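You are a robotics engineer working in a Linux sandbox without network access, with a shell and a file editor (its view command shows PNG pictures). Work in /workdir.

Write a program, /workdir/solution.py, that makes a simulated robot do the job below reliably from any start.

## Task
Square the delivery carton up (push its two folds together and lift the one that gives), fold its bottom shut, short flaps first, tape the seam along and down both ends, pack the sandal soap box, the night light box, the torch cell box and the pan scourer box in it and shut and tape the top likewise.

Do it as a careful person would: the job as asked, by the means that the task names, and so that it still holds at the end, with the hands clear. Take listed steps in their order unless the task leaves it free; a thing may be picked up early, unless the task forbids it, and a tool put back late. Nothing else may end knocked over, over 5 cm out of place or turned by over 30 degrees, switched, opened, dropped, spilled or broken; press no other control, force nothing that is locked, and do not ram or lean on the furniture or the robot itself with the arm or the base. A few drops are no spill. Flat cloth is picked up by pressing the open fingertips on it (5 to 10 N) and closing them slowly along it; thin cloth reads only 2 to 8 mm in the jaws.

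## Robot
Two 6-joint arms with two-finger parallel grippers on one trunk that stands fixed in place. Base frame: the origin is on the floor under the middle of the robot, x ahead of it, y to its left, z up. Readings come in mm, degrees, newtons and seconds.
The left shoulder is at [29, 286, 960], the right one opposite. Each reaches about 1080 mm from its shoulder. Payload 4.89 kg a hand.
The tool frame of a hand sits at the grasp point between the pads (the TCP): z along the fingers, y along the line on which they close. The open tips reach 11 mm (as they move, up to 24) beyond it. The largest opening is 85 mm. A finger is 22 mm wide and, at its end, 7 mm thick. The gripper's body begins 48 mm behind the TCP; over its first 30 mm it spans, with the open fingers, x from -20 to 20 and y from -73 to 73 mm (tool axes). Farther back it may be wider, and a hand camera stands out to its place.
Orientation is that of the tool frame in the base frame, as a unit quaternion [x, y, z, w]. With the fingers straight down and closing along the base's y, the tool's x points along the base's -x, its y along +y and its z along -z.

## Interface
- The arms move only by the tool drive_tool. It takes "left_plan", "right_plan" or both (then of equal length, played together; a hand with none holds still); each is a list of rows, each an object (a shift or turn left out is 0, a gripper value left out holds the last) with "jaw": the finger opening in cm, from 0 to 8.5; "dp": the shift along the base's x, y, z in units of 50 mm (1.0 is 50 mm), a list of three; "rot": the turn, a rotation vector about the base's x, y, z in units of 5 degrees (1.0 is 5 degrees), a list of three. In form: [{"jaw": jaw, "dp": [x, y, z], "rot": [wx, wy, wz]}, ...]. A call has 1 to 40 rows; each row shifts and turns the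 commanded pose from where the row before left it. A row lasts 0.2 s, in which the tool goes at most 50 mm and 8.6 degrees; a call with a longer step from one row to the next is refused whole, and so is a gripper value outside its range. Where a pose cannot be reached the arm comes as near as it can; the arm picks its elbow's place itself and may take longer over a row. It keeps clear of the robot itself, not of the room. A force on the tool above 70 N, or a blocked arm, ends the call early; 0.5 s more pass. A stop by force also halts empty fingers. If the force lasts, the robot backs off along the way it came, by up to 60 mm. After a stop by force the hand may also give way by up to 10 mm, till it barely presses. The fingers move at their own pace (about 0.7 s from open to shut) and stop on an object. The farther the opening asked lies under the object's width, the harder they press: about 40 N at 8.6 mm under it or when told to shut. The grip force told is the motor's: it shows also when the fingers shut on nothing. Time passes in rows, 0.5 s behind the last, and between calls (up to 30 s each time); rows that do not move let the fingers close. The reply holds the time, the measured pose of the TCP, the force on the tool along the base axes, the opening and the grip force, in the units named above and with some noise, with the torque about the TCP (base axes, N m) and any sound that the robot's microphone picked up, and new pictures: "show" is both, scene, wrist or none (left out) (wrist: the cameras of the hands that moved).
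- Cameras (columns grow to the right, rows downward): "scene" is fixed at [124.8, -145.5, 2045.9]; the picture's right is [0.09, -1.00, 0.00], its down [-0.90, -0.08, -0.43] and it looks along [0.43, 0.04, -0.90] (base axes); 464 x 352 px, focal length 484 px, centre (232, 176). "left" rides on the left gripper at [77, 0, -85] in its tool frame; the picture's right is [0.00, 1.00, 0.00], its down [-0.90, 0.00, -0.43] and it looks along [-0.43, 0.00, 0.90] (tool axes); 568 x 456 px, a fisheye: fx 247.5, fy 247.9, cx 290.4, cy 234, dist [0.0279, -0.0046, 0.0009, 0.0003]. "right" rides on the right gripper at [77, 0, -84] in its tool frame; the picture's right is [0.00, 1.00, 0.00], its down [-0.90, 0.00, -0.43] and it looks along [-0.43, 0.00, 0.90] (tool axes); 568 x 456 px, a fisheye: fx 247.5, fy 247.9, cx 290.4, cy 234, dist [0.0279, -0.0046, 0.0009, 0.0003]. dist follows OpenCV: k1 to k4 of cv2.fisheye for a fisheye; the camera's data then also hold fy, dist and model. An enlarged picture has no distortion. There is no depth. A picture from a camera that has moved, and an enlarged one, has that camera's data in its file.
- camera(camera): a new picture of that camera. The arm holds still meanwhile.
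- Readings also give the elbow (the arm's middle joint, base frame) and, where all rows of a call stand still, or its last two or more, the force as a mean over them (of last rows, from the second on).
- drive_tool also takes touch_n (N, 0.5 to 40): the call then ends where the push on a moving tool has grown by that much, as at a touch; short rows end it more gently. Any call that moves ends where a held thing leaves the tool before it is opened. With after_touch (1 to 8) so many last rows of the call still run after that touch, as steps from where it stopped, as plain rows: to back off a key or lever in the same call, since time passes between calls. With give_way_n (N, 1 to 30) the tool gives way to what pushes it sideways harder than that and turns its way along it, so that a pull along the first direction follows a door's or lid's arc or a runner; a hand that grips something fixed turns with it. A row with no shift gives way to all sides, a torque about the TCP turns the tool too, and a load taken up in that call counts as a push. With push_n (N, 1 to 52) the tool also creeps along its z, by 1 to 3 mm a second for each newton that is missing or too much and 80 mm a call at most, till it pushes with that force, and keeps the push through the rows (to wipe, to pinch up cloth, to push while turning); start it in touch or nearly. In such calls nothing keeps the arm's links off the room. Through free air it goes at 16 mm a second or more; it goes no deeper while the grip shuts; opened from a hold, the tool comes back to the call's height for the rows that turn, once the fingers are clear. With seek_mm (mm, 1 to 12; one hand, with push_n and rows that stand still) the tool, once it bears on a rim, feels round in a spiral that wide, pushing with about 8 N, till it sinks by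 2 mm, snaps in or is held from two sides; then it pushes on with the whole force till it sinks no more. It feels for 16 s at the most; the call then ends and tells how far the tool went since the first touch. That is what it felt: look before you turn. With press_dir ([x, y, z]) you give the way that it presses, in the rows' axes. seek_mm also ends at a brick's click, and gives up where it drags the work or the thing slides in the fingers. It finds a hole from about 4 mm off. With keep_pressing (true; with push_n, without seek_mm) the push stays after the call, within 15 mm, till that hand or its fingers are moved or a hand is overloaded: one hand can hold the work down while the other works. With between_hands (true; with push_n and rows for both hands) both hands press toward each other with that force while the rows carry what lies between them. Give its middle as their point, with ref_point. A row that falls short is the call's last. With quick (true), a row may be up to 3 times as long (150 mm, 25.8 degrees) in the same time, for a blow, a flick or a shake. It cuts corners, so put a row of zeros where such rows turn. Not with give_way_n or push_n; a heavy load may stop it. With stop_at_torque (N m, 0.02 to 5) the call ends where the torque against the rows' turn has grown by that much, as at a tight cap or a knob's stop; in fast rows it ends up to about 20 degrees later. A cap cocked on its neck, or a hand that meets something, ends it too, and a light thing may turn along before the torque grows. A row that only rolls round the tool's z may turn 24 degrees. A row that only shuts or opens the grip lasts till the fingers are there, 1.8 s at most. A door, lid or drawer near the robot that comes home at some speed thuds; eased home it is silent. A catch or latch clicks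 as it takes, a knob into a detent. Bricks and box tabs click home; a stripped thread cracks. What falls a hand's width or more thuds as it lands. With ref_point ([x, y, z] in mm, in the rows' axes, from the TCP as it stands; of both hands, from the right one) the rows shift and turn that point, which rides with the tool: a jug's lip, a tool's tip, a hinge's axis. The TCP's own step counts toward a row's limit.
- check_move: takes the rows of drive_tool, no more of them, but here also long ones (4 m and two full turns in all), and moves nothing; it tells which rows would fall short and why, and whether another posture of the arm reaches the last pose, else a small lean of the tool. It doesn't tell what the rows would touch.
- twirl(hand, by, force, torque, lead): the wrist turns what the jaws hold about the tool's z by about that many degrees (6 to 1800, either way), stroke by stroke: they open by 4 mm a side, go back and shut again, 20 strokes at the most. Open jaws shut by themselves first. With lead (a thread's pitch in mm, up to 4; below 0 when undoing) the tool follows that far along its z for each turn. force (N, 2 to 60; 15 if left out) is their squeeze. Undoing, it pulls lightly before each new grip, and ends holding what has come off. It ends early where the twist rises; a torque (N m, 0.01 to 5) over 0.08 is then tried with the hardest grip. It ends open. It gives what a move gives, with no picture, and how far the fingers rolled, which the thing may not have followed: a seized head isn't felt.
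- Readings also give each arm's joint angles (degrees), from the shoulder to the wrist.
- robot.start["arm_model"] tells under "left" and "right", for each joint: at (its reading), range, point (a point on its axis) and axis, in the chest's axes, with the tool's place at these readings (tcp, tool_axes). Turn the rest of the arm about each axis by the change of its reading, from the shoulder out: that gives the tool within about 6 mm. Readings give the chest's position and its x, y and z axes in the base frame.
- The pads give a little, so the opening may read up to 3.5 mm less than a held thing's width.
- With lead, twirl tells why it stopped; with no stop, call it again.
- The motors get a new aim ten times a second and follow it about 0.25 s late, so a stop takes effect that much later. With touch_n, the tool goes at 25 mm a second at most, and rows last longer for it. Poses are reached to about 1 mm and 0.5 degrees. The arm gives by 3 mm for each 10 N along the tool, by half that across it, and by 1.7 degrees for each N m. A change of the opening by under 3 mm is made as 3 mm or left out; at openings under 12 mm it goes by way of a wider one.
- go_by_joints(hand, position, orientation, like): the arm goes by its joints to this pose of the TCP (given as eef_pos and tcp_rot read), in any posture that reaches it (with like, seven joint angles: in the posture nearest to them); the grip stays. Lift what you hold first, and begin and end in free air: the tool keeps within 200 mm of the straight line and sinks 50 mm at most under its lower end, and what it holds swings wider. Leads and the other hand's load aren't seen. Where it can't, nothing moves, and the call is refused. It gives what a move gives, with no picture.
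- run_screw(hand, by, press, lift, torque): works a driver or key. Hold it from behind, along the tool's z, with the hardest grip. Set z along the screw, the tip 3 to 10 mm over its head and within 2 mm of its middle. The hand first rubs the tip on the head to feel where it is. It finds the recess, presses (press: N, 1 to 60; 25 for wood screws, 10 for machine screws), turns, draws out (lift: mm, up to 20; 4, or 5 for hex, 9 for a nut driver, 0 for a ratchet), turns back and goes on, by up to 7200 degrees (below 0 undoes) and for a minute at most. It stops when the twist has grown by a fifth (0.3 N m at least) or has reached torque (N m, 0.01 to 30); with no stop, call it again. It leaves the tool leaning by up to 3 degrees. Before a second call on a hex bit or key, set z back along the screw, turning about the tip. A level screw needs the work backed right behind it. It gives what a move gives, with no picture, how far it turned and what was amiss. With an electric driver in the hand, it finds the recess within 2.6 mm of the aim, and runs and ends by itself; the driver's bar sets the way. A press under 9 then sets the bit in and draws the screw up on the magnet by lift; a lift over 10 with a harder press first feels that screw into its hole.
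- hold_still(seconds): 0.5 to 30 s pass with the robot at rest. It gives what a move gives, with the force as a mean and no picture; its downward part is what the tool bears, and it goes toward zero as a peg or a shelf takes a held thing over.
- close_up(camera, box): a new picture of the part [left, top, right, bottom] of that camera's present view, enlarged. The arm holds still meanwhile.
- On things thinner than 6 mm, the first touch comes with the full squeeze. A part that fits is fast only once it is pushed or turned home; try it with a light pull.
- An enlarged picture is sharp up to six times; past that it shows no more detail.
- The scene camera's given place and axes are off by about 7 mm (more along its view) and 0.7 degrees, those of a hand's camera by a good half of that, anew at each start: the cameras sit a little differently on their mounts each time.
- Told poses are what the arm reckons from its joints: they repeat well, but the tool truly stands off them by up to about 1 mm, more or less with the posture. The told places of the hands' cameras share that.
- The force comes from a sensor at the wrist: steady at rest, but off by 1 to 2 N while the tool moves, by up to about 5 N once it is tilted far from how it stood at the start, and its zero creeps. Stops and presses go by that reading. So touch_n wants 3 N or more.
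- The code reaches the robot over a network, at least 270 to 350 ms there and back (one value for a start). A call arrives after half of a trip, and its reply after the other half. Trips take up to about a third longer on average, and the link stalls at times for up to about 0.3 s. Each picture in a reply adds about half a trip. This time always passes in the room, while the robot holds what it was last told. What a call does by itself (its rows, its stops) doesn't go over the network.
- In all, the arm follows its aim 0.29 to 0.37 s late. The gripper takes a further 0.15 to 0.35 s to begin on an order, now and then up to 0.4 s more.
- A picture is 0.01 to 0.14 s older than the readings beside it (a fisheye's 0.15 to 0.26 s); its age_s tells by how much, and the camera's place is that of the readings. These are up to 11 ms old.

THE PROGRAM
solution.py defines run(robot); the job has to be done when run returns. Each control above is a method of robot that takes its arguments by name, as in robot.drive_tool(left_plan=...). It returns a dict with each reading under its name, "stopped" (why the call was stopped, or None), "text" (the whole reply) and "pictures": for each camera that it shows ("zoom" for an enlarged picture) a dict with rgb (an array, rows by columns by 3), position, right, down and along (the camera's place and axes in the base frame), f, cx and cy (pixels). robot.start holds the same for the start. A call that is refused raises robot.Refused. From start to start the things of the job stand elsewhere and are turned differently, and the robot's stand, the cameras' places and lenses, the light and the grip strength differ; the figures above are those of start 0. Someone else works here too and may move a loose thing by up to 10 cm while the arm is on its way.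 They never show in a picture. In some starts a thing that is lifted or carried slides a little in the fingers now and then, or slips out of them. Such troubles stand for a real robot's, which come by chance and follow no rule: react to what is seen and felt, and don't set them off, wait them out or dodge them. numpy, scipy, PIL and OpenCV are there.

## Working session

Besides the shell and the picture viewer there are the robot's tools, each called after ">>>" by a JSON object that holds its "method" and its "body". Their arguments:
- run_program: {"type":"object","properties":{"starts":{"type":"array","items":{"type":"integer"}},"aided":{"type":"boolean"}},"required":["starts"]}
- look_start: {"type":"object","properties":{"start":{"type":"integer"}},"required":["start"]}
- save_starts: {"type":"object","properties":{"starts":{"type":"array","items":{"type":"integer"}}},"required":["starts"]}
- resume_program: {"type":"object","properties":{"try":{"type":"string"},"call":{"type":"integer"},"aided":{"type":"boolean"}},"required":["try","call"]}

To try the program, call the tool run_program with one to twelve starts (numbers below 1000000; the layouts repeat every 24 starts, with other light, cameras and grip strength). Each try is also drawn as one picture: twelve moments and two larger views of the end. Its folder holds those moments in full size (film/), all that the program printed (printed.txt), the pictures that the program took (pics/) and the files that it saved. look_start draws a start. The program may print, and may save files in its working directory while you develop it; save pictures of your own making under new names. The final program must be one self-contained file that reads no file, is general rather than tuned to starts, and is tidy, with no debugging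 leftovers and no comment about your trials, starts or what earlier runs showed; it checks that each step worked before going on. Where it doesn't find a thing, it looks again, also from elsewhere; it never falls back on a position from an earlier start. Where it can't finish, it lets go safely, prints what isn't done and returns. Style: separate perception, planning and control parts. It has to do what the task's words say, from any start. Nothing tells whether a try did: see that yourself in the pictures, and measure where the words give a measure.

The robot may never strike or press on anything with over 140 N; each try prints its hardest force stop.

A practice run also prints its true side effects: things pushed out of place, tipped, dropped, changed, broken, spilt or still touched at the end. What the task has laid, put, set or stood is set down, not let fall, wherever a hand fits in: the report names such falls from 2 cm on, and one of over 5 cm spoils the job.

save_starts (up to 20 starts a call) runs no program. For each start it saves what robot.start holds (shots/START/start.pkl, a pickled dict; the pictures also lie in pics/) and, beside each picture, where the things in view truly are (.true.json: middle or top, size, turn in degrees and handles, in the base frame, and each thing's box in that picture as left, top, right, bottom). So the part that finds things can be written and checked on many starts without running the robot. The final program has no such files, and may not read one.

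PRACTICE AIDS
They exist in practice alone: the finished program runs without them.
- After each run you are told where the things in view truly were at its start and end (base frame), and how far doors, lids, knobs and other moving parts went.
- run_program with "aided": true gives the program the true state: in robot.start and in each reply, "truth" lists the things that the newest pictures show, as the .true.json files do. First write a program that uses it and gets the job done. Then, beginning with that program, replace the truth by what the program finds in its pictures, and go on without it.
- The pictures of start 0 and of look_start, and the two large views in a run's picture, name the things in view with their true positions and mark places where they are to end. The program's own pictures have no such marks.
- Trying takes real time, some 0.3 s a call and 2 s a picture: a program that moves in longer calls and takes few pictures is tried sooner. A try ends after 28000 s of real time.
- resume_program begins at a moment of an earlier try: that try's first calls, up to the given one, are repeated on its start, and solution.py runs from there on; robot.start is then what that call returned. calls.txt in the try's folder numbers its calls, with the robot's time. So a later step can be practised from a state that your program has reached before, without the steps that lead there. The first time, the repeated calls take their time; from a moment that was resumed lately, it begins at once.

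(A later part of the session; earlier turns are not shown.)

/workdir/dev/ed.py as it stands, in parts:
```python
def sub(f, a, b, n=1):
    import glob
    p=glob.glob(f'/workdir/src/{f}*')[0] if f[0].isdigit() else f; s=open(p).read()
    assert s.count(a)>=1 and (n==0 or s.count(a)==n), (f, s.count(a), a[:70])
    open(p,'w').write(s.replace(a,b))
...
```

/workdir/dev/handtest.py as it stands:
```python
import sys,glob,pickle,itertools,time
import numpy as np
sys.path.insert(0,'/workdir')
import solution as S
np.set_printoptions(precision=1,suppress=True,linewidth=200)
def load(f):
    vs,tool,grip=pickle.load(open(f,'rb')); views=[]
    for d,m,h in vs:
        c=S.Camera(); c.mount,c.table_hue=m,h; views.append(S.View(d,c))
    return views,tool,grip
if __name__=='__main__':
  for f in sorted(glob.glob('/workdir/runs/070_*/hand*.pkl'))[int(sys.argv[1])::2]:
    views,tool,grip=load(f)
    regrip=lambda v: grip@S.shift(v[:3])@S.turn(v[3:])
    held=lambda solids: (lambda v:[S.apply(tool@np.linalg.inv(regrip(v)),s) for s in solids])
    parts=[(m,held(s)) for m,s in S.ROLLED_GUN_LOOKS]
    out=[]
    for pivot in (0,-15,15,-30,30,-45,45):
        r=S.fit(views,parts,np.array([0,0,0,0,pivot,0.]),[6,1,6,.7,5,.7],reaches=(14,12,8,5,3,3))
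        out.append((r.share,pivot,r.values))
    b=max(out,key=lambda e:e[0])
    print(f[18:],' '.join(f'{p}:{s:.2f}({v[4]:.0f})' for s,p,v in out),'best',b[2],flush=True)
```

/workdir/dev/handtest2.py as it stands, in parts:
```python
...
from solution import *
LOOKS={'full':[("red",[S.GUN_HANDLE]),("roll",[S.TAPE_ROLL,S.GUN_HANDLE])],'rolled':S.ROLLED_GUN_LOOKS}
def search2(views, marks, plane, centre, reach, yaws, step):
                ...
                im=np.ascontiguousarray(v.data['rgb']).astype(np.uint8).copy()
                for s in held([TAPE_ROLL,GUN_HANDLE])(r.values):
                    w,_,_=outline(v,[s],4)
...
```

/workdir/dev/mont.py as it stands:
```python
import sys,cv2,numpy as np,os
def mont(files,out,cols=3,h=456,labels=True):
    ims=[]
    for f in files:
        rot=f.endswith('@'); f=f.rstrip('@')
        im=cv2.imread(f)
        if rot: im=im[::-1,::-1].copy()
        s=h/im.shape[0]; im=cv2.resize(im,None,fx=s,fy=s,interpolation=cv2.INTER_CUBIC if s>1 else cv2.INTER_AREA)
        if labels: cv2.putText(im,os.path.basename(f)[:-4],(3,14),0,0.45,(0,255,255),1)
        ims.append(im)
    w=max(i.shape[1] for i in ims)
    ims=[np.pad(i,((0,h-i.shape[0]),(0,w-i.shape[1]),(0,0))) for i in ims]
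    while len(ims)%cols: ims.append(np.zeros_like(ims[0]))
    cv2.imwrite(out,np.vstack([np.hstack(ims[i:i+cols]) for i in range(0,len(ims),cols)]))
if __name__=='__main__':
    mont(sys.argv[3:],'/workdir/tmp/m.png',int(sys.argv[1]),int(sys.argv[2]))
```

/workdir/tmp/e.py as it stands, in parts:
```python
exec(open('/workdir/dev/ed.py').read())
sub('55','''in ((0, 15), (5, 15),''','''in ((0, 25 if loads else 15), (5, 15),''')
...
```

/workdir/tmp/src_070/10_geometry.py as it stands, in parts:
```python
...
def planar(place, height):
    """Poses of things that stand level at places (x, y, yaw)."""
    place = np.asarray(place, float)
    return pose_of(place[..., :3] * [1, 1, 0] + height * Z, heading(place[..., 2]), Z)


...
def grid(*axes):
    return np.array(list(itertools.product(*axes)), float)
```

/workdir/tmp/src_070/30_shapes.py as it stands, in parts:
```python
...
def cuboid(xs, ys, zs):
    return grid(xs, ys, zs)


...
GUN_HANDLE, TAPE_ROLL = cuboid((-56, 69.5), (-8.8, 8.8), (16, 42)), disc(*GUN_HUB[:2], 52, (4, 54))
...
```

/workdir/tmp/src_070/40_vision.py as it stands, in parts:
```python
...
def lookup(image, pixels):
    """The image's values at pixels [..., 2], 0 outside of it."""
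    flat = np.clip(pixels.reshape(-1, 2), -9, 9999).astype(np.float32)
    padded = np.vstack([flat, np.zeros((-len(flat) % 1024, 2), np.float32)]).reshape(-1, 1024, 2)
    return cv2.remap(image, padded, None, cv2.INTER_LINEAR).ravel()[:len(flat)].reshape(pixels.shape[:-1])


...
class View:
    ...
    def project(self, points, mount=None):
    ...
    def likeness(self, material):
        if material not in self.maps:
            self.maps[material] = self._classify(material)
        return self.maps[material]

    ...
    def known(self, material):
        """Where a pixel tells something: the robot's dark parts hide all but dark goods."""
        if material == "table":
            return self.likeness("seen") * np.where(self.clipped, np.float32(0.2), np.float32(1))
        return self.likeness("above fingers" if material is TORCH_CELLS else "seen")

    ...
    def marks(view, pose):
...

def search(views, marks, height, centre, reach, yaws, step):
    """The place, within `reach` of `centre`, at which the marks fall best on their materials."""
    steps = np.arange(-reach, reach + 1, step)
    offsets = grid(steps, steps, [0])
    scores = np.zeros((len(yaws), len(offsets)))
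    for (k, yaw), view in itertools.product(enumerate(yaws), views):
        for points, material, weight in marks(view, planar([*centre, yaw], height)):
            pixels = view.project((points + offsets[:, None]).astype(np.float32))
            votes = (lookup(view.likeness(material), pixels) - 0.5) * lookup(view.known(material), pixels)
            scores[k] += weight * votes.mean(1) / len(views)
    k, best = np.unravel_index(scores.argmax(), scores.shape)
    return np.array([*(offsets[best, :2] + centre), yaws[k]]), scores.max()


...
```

View /workdir/tmp/m.png

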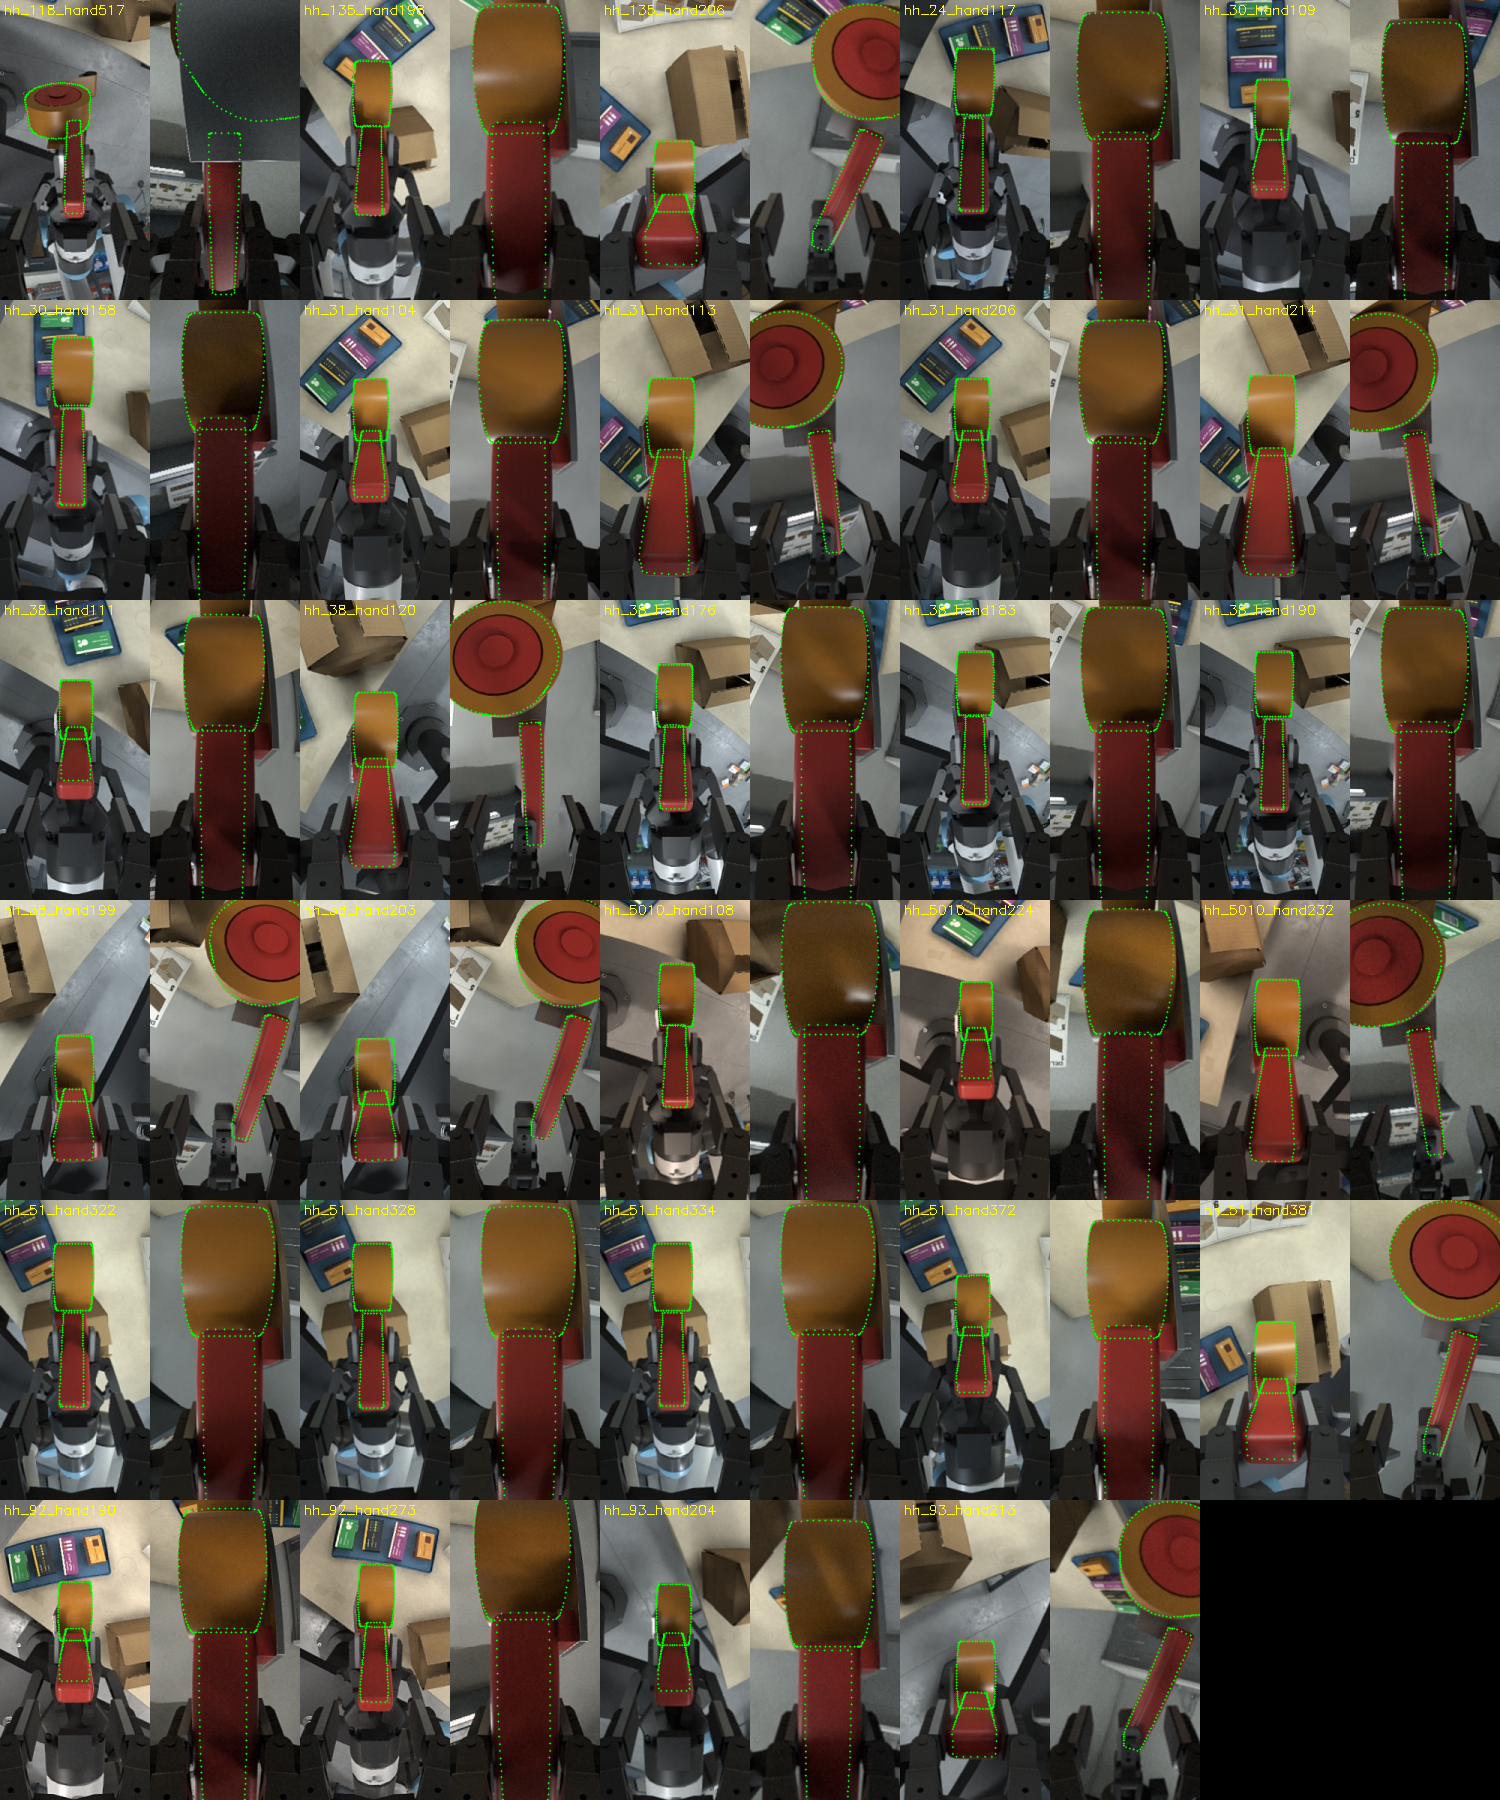

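```bash
cd /workdir && python3 - <<'E'
s=open('dev/handtest2.py').read()
s=s.replace("""LOOKS={'full':[("red",[S.GUN_HANDLE]),("roll",[S.TAPE_ROLL,S.GUN_HANDLE])],'rolled':S.ROLLED_GUN_LOOKS}""",
"""H=np.vstack([cuboid((-54,68),(-10.5,10.5),(16,42)),cuboid((-54,68),(-7,7),(12.5,45.5)),cuboid((-57,71),(-7,7),(16,42))])
LOOKS={'full':[("red",[H]),("roll",[S.TAPE_ROLL,H])]}""").replace("[TAPE_ROLL,GUN_HANDLE]","[TAPE_ROLL,H]")
open('dev/handtest2.py','w').write(s)
E
export OMP_NUM_THREADS=1; (python3 dev/handtest2.py 0 > tmp/h0.txt &  python3 dev/handtest2.py 1 > tmp/h1.txt; wait); sort tmp/h0.txt tmp/h1.txt; python3 dev/mont.py 6 240 $(ls tmp/hh_*.png | head -30)
```

```text
start118/hand517.pkl full [  6.  -9. -24.] 1.27 share 0.71 [ 0.5 -0.1  4.4  0.   1.9 -0.2] total [-6.9 -0.1 -2. ] [-0.  25.9 -0.2] 0.4s
start135/hand198.pkl full [  0.   0. -24.] 1.31 share 0.75 [-0.6  0.1 -0.  -0.3  0.6 -0.4] total [-0.6  0.1  0.2] [-0.4 24.6 -0.4] 0.4s
start135/hand206.pkl full [ -6.  -3. -24.] 1.35 share 0.63 [ 2.6  0.8  1.6  0.6 -1.8  0.1] total [ 7.3  0.8 -4.8] [ 0.6 22.2 -0. ] 0.4s
start24/hand117.pkl full [  3.  -3. -40.] 1.28 share 0.81 [ 0.5  0.3  1.5 -0.3 -0.4 -0.4] total [-2.9  0.3  0.5] [-0.5 39.6 -0.3] 0.4s
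start30/hand109.pkl full [ 0. -9. -4.] 1.23 share 0.74 [0.2 0.3 5.1 0.  3.  0.1] total [-0.1  0.3 -3.9] [0.  7.  0.1] 0.4s
start30/hand158.pkl full [  3. -21. -32.] 1.37 share 0.74 [-0.6  0.1 13.5 -0.2  7.4  0.3] total [-7.   0.1 -4.4] [-0.1 39.4  0.3] 0.4s
start31/hand104.pkl full [-6. -6. -4.] 1.31 share 0.75 [-4.6  0.4  3.2  0.1  2.9  0.2] total [ 1.2  0.4 -2.9] [0.2 6.9 0.2] 0.4s
start31/hand113.pkl full [-9. -3.  8.] 1.47 share 0.83 [-1.  -0.6  0.8  0.3  0.2 -0.2] total [ 8.2 -0.6 -1.1] [ 0.3 -7.8 -0.2] 0.5s
start31/hand206.pkl full [-6. -6. -4.] 1.32 share 0.72 [-5.2  0.1  3.   0.1  3.3  0.3] total [ 0.6  0.1 -3.1] [0.1 7.3 0.3] 0.4s
start31/hand214.pkl full [-9. -3.  8.] 1.44 share 0.82 [-1.3  0.1  1.7  0.3 -0.1 -0.3] total [ 7.8  0.1 -0.2] [ 0.3 -8.1 -0.3] 0.5s
start38/hand111.pkl full [ 0. -9. -4.] 1.28 share 0.80 [-2.2  0.1  3.9 -0.3  3.7 -0.3] total [-2.5  0.1 -5. ] [-0.3  7.7 -0.3] 0.4s
start38/hand120.pkl full [-12.  -9.   4.] 1.44 share 0.77 [-1.7 -0.7  3.4  0.3  1.  -0.3] total [10.7 -0.7 -4.9] [ 0.3 -3.  -0.3] 0.5s
start38/hand176.pkl full [  0.  -9. -20.] 1.29 share 0.83 [-4.   0.3  5.6 -0.6  4.1 -0.4] total [-5.   0.3 -1.8] [-0.7 24.1 -0.3] 0.4s
start38/hand183.pkl full [  0. -18. -28.] 1.25 share 0.76 [-12.3  -0.1   9.   -0.9   6.7   0.1] total [-15.1  -0.1  -2.2] [-0.9 34.7  0.3] 0.4s
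start38/hand190.pkl full [ 15.   0. -40.] 1.22 share 0.82 [ 2.   0.1 -2.2 -1.  -0.8  0.1] total [-11.4   0.1   6.7] [-0.9 39.2  0.4] 0.4s
start38/hand199.pkl full [-21. -18. -16.] 1.37 share 0.75 [ 2.7 -0.4  2.1 -0.3 -1.9  0.5] total [ 18.4  -0.4 -21.8] [-0.2 14.1  0.5] 0.5s
start38/hand203.pkl full [-24. -18. -16.] 1.07 share 0.78 [-0.8  0.8  1.2 -1.5 -0.1 -0. ] total [ 17.7   0.8 -22.5] [-1.5 15.9  0.2] 0.4s
start5010/hand108.pkl full [  0. -12. -20.] 1.32 share 0.79 [-2.2 -0.3  7.8 -0.3  4.4 -0.3] total [-3.5 -0.3 -3.2] [-0.4 24.4 -0.2] 0.4s
start5010/hand224.pkl full [ 0. -9. -4.] 1.27 share 0.79 [ 0.3 -0.1  5.8 -0.3  3.3 -0.4] total [ 0.1 -0.1 -3.2] [-0.3  7.3 -0.4] 0.4s
start5010/hand232.pkl full [-6. -3.  8.] 1.46 share 0.75 [-0.6 -1.   1.3  0.4  0.2 -0.2] total [ 5.6 -1.  -1. ] [ 0.4 -7.8 -0.2] 0.5s
start51/hand322.pkl full [ -3.  -9. -32.] 1.24 share 0.58 [-2.6  0.4  3.6 -0.6  3.5 -0.8] total [-2.5  0.4 -4.8] [-0.8 35.5 -0.6] 0.4s
start51/hand328.pkl full [ -3.  -9. -32.] 1.25 share 0.59 [-2.8  0.4  4.1 -0.6  3.8 -0.8] total [-2.4  0.4 -4.3] [-0.8 35.8 -0.6] 0.4s
start51/hand334.pkl full [ -6.  -9. -32.] 1.25 share 0.58 [-5.3  0.5  3.4 -0.6  3.4 -0.9] total [-2.4  0.5 -5.1] [-0.8 35.4 -0.7] 0.4s
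start51/hand372.pkl full [ 3. -6. -8.] 1.25 share 0.73 [ 1.1  0.3  3.9 -0.4  2.  -0.6] total [-2.2  0.3 -1.8] [-0.4 10.  -0.6] 0.4s
start51/hand381.pkl full [-12.  -3. -12.] 1.25 share 0.68 [-1.7 -0.8  1.   1.2  0.9 -0. ] total [ 9.6 -0.8 -4. ] [ 1.2 12.9 -0.1] 0.4s
start92/hand190.pkl full [ 0. -9.  0.] 1.24 share 0.72 [-0.9  0.4  4.5 -0.3  6.5 -0.2] total [-0.9  0.4 -4.5] [-0.3  6.5 -0.2] 0.4s
start92/hand273.pkl full [ -6.  -9. -16.] 1.39 share 0.77 [-6.2  0.   7.3 -0.4  5.  -0.1] total [-0.7  0.  -1.5] [-0.5 21.  -0.1] 0.4s
start93/hand204.pkl full [ 0.  0. -8.] 1.15 share 0.76 [ 0.7  0.4  0.9  0.  -0.4 -0.5] total [0.8 0.4 0.8] [-0.   7.6 -0.5] 0.4s
start93/hand213.pkl full [-15. -15. -20.] 1.44 share 0.79 [-3.4 -0.3  1.5  0.4  0.6  0.3] total [  6.3  -0.3 -16.6] [ 0.5 20.6  0.2] 0.4s
```

View /workdir/tmp/m.png

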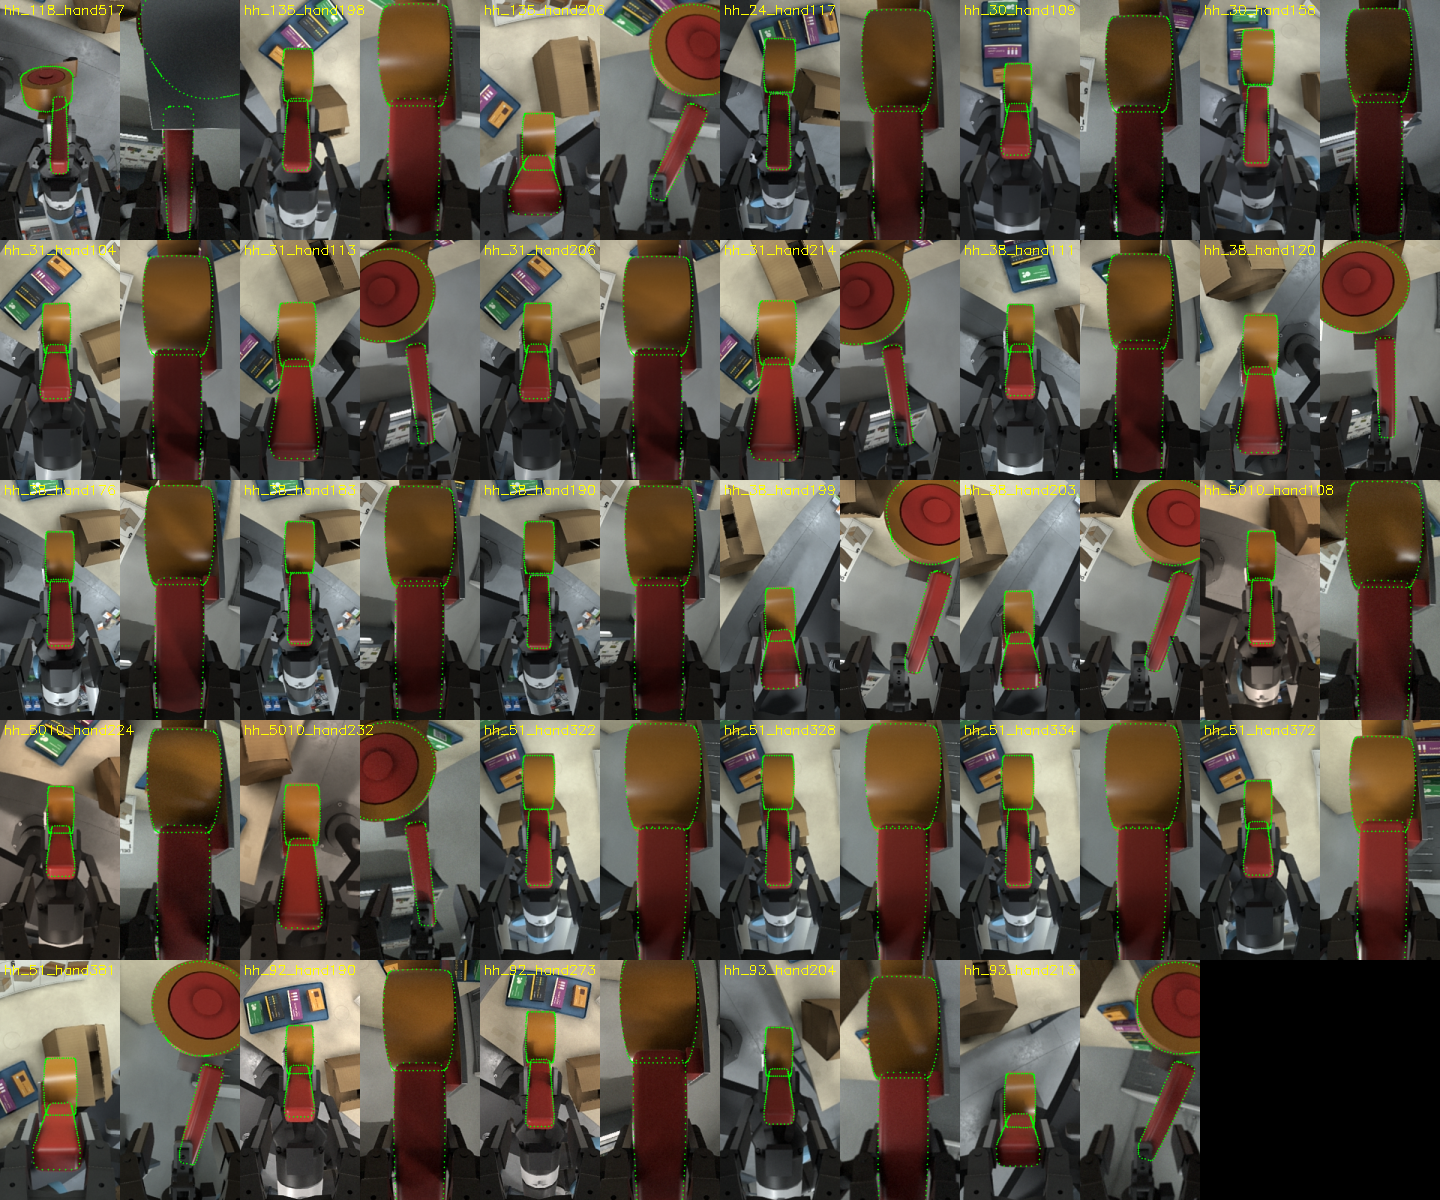

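```bash
cd /workdir && python3 - <<'E'
exec(open('/workdir/dev/ed.py').read())
sub('40','''np.zeros((-len(flat) % 1024, 2), np.float32)''','''np.zeros((1024 - len(flat) % 1024, 2), np.float32)''')
sub('40','''def search(views, marks, height, centre, reach, yaws, step):
    """The place, within `reach` of `centre`, at which the marks fall best on their materials."""
    steps = np.arange(-reach, reach + 1, step)
    offsets = grid(steps, steps, [0])
    scores = np.zeros((len(yaws), len(offsets)))
    for (k, yaw), view in itertools.product(enumerate(yaws), views):
        for points, material, weight in marks(view, planar([*centre, yaw], height)):
            pixels = view.project((points + offsets[:, None]).astype(np.float32))
            votes = (lookup(view.likeness(material), pixels) - 0.5) * lookup(view.known(material), pixels)
            scores[k] += weight * votes.mean(1) / len(views)
''','''def search(views, marks, plane, centre, reach, yaws, step):
    """The place on a plane, within `reach` of `centre`, at which the marks fall best on their materials."""
    steps = np.arange(-reach, reach + 1, step)
    offsets = grid(steps, steps, [0])
    scores = np.zeros((len(yaws), len(offsets)))
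    for (k, yaw), view in itertools.product(enumerate(yaws), views):
        for points, material, weight in marks(view, plane @ planar([*centre, yaw], 0)):
            pixels = view.project((points + offsets[:, None] @ plane[:3, :3].T).astype(np.float32))
            votes = (lookup(view.likeness(material), pixels) - 0.5) * lookup(view.known(material), pixels)
            scores[k] += weight * votes.sum(1) / max(len(points), 1) / len(views)
''')
E
sed -n 30,211p src/45_scene.py; grep -n "def planar" -A4 src/10_geometry.py; cat dev/rv.py | head -40
```

```text
class Box(Thing):
    """`goods` has its size as it lies: flat, or rolled onto its side."""
    rolls = (0, 90)

    def __init__(self, goods):
        super().__init__(goods.name)
        self.material = goods
        self.lie(0)

    def lie(self, roll):
        length, *section = self.material.size
        width, height = section[::-1] if roll else section
        self.roll, self.goods = roll, self.material._replace(size=(length, width, height))
        self.balls = np.array([(x * (length - section[0]) / 2, 0, height / 2, 0.62 * section[0]) for x in (-1, 0, 1)])
        self.become([(self.material, goods_shape(self.goods))])


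class Gun(Thing):
    rolls = tuple(GUN_POSTURES)

    def __init__(self):
        super().__init__("tape gun", size=200, period=360)
        self.lie(0)

    def lie(self, roll):
        self.roll, self.lying = roll, GUN_POSTURES[roll]
        self.handle_width = 34 if roll in (90, 270) else 22  # as the jaws read it
        self.bulk = [apply(self.lying, solid) for solid in GUN_BULK]
        self.balls = np.column_stack([apply(self.lying, GUN_BALLS[:, :3]), GUN_BALLS[:, 3]])
        looks = ROLLED_GUN_LOOKS if roll else GUN_LOOKS
        self.become([(material, [apply(self.lying, solid) for solid in solids]) for material, solids in looks])


class Scene:
    """The table and the things on it."""

    def __init__(self):
        self.height = None
        self.carton = Thing("carton", [("card", tube_shape(FLAT))], 200)
        self.gun = Gun()
        self.tray = Thing("tray", [("tray", TRAY)], 200)
        self.leaflet = Thing("leaflet", bulk=LEAFLET)
        self.table = Thing("table", bulk=WALL_AND_SHELF)
        self.boxes = [Box(goods) for goods in GOODS]

    def things(self):
        things = (self.carton, self.gun, self.tray, self.leaflet, self.table, *self.boxes)
        return [thing for thing in things if thing.place is not None]

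    def pose(self, thing):
        return planar(thing.place, self.height)

    def way_to(self, thing, place):
        """A place as a pose in a thing's frame."""
        return np.linalg.inv(self.pose(thing)) @ planar(place, self.height)

    def room_on_table(self, points):
        pose = self.pose(self.table)
        return (TABLE_HALF - abs((points - pose[:3, 3]) @ pose[:3, :2])).min(-1)

    def _fit(self, thing, views, place, form, calibrate=False):
        parts = [(material, placed(shape, self.height)) for material, shape in thing.parts]
        return fit(views, parts, np.r_[place, form], np.r_[25, 25, 12, thing.play], calibrate=calibrate)

    def _search(self, thing, views, form, centre, reach, yaws, calibrate=False):
        """The best fit that begins from a search; each quarter of the yaws gets its own."""
        step = 12 if thing.parts[0][0] in ("card", "tray") else 8
        marks, results = silhouette(thing.looks(form), step), []
        for sector in np.array_split(yaws, max(1, len(yaws) // 7)):
            place, score = search(views, marks, self.height, centre, reach, sector, step)
            finer = search(views, marks, self.height, place[:2], step, place[2] + np.arange(-9, 10, 3), step / 3)
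            results.append((score, finer))
        results.sort(key=lambda entry: -entry[1][1])
        fits = [self._fit(thing, views, place, form, calibrate) for _, (place, _) in results[:1 if calibrate else 3]]
        return max(fits, key=lambda result: result.share)

    def _locate(self, thing, views):
        """The best fit near where a thing was, and how far its rim would have moved."""
        result = self._fit(thing, views, thing.place, thing.form)
        for form in [thing.form] + thing.others:
            if result.share < GOOD_SHARE:
                elsewhere = self._search(thing, views, form, thing.place[:2], 132, thing.place[2] + np.arange(-48, 49, 12))
                result = elsewhere if elsewhere.share > result.share + 0.08 else result
        change = result.values[:3] - thing.place
        return result, np.linalg.norm(change[:2]) + thing.size / 130 * abs(change[2])

    def _adopt(self, thing, result, views):
        if result.share >= POOR_SHARE:
            thing.place, thing.form, thing.views = result.values[:3], result.values[3:], views
        return result.share >= POOR_SHARE

    def discover(self, thing, views, calibrate=False):
        """Look for a thing anywhere on the table, or a box anywhere about the tray."""
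        chart = plan_view(views, thing.parts[0][0], self.height + 15) * (self.room_on_table(MAP) > -20)
        if thing in self.boxes and self.tray.place is not None:
            from_tray = np.linalg.norm(MAP[..., :2] - self.tray.place[:2], axis=-1)
            chart *= ramp(from_tray, 350, 140) * (self.room_on_table(MAP) > 15)
        yaws = np.arange(0, thing.period, 12) + (0 if thing.place is None else thing.place[2] - thing.period / 2)
        found = self._search(thing, views, thing.form, densest(chart, thing.size), 40 + thing.size / 2, yaws, calibrate)
        return self._adopt(thing, found, [])

    def spot_gun(self, views):
        """Note roughly where the gun has tumbled to."""
        self.gun.place[:2] = densest(plan_view(views, "red", self.height + 30) * (self.room_on_table(MAP) > -20), 100)

    def rediscover(self, thing, views):
        """Look all round the spot where a thing has fallen; it may have rolled over."""
        former, results = thing.roll, {}
        for roll in thing.rolls:
            thing.lie(roll)
            results[roll] = self._search(thing, views, thing.form, thing.place[:2], 240, np.arange(0, thing.period, 12))
        roll = max(results, key=lambda roll: results[roll].share + 0.1 * (roll == 0))
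        found = results[roll].share > FAIR_SHARE - 0.1 * (thing is self.gun)
        thing.lie(roll if found else former)
        return found and self._adopt(thing, results[roll], views)

    def over_carton(self, thing):
        return (abs(self.way_to(self.carton, thing.place)[:2, 3]) < [HALF_LENGTH, HALF_WIDTH + 15]).all()

    def follow(self, thing, views):
        """Find a thing near where it was. Returns how far it has moved, or None if it is not seen."""
        result, shifted = self._locate(thing, views)
        return shifted if self._adopt(thing, result, views) else None

    def confirm(self, thing, views):
        """How far close views show a thing off where it was seen last, or None if they leave that in doubt."""
        result, shifted = self._locate(thing, views)
        if shifted > UNMOVED:
            in_full_view = thing in self.boxes and result.share >= GOOD_SHARE
            return shifted if in_full_view and self._adopt(thing, result, views) else None
        if result.share < POOR_SHARE:
            return None
        views = thing.views[:4] + views
        return shifted if self._adopt(thing, self._fit(thing, views, thing.place, thing.form), views) else None

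    def glance(self, things, views):
        """Take note of those things that the views plainly show elsewhere. Returns whether there are any."""
        gone = [thing for thing in things if self._fit(thing, views, thing.place, thing.form).share < POOR_SHARE]
        found = [(thing, *self._locate(thing, views)) for thing in gone]
        return any([self._adopt(thing, result, []) for thing, result, shifted in found
                    if shifted > 2 * UNMOVED and result.share > FAIR_SHARE and result.spread[:2].max() < 1.5])

    def survey(self, views):
        """Find the table and all things, and learn the cameras' errors from the flat carton. Returns what is missing."""
        learn_table_hue(views)
        self.height = table_height_by_sight(views)
        self.table.place = table_place(views, self.height)
        if not self.discover(self.carton, views, calibrate=True):
            return [self.carton]
        self._find_slots(views)
        result = fit(views, [("card", lambda values: placed(tube_shape(FLAT), values[3])(values[:3]))],
                     np.r_[self.carton.place, self.height], [25, 25, 12, 15], calibrate=True)
        self.carton.place, self.height = result.values[:3], result.values[3]
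        self.table.place = table_place(views, self.height)
        missing = [thing for thing in (self.tray, self.gun, *self.boxes) if not self.discover(thing, views)]
        place, score = search(views, leaflet_marks, self.height, self.table.place[:2], 400, np.arange(-170, -9, 10), 16)
        if score < 0.4:
            return missing + [self.leaflet]
        self.leaflet.place, _ = search(views, leaflet_marks, self.height, place[:2], 20, place[2] + np.arange(-8, 9, 2), 4)
        return missing

    def correct_height(self, height, views):
        """Fit the survey anew to the table's height as it was felt."""
        self.height = height
        for thing in (self.carton, self.tray, self.gun, *self.boxes):
            self._adopt(thing, self._fit(thing, views, thing.place, thing.form, calibrate=thing is self.carton), [])

    def _find_slots(self, views):
        """The flat carton's outline is the same when turned round; the slots between its upper flaps are not."""
        def darkness(place):
            slot, beside = (apply(planar(place, self.height), grid(xs, (-105, -90, -75, 75, 90, 105), [10]))
                            for xs in ((37, 40, 43), (26, 54)))
            return sum(lookup(view.light, view.project(beside)).mean() - lookup(view.light, view.project(slot)).mean()
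                       for view in views)

        place = self.carton.place
        best = max((place, place + 180 * Z + 2 * FLAT_MIDDLE * heading(place[2])), key=darkness)
        self.carton.place = np.array([*best[:2], wrap(best[2])])


61:def planar(place, height):
62-    """Poses of things that stand level at places (x, y, yaw)."""
63-    place = np.asarray(place, float)
64-    return pose_of(place[..., :3] * [1, 1, 0] + height * Z, heading(place[..., 2]), Z)
65-
# run views: V=rviews(run); V[call] -> View (call numbers as in log.txt)
import sys; __name__='x'
exec(open('/workdir/dev/redo.py').read())
exec(open('/workdir/dev/plan.py').read().split('\n',2)[2])
import os
def rviews(run):
    S=json.load(open(f'/workdir/runs/{run}/state.json')); S=S[max(S,key=int)]
    cams={k:Camera() for k in S['cams']}
    for k,(m,h) in S['cams'].items(): cams[k].mount,cams[k].table_hue=np.array(m),np.array(h)
    calls=[int(l.split()[0]) for l in open(f'/workdir/runs/{run}/log.txt') if re.match(r'  \d+ cam ',l)]
    files=[f for f in sorted(glob.glob(f'/workdir/runs/{run}/pics/*.png')) if not os.path.basename(f).startswith('000')]
    files=files[len(files)-len(calls):]
    class L(dict):
        def __missing__(s,c): f=files[calls.index(c)]; s[c]=View(pic(f),cams[f[:-4].split('_')[-1]]); return s[c]
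    v=L(); v.calls=calls; return v
def logcalls(run,pat):
    "camera calls that precede log lines matching pat"
    out=[];cur=[];prev=False
    for l in open(f'/workdir/runs/{run}/log.txt'):
        if re.match(r'  \d+ cam ',l): cur=(cur if prev else [])+[int(l.split()[0])]; prev=True
        else:
            prev=False
            if re.search(pat,l): out.append((cur,l))
    return out
def nums(s): return np.array([float(x) for x in re.findall(r'-?\d+\.?\d*',s)])
def gray(a): return cv2.resize(cv2.cvtColor((a*255).astype(np.uint8),cv2.COLOR_GRAY2BGR),None,fx=2,fy=2)
def toolof(v): return v.told@np.linalg.inv(pose_of([77,0,-84.5],Y,[-0.43,0,0.9]))
```

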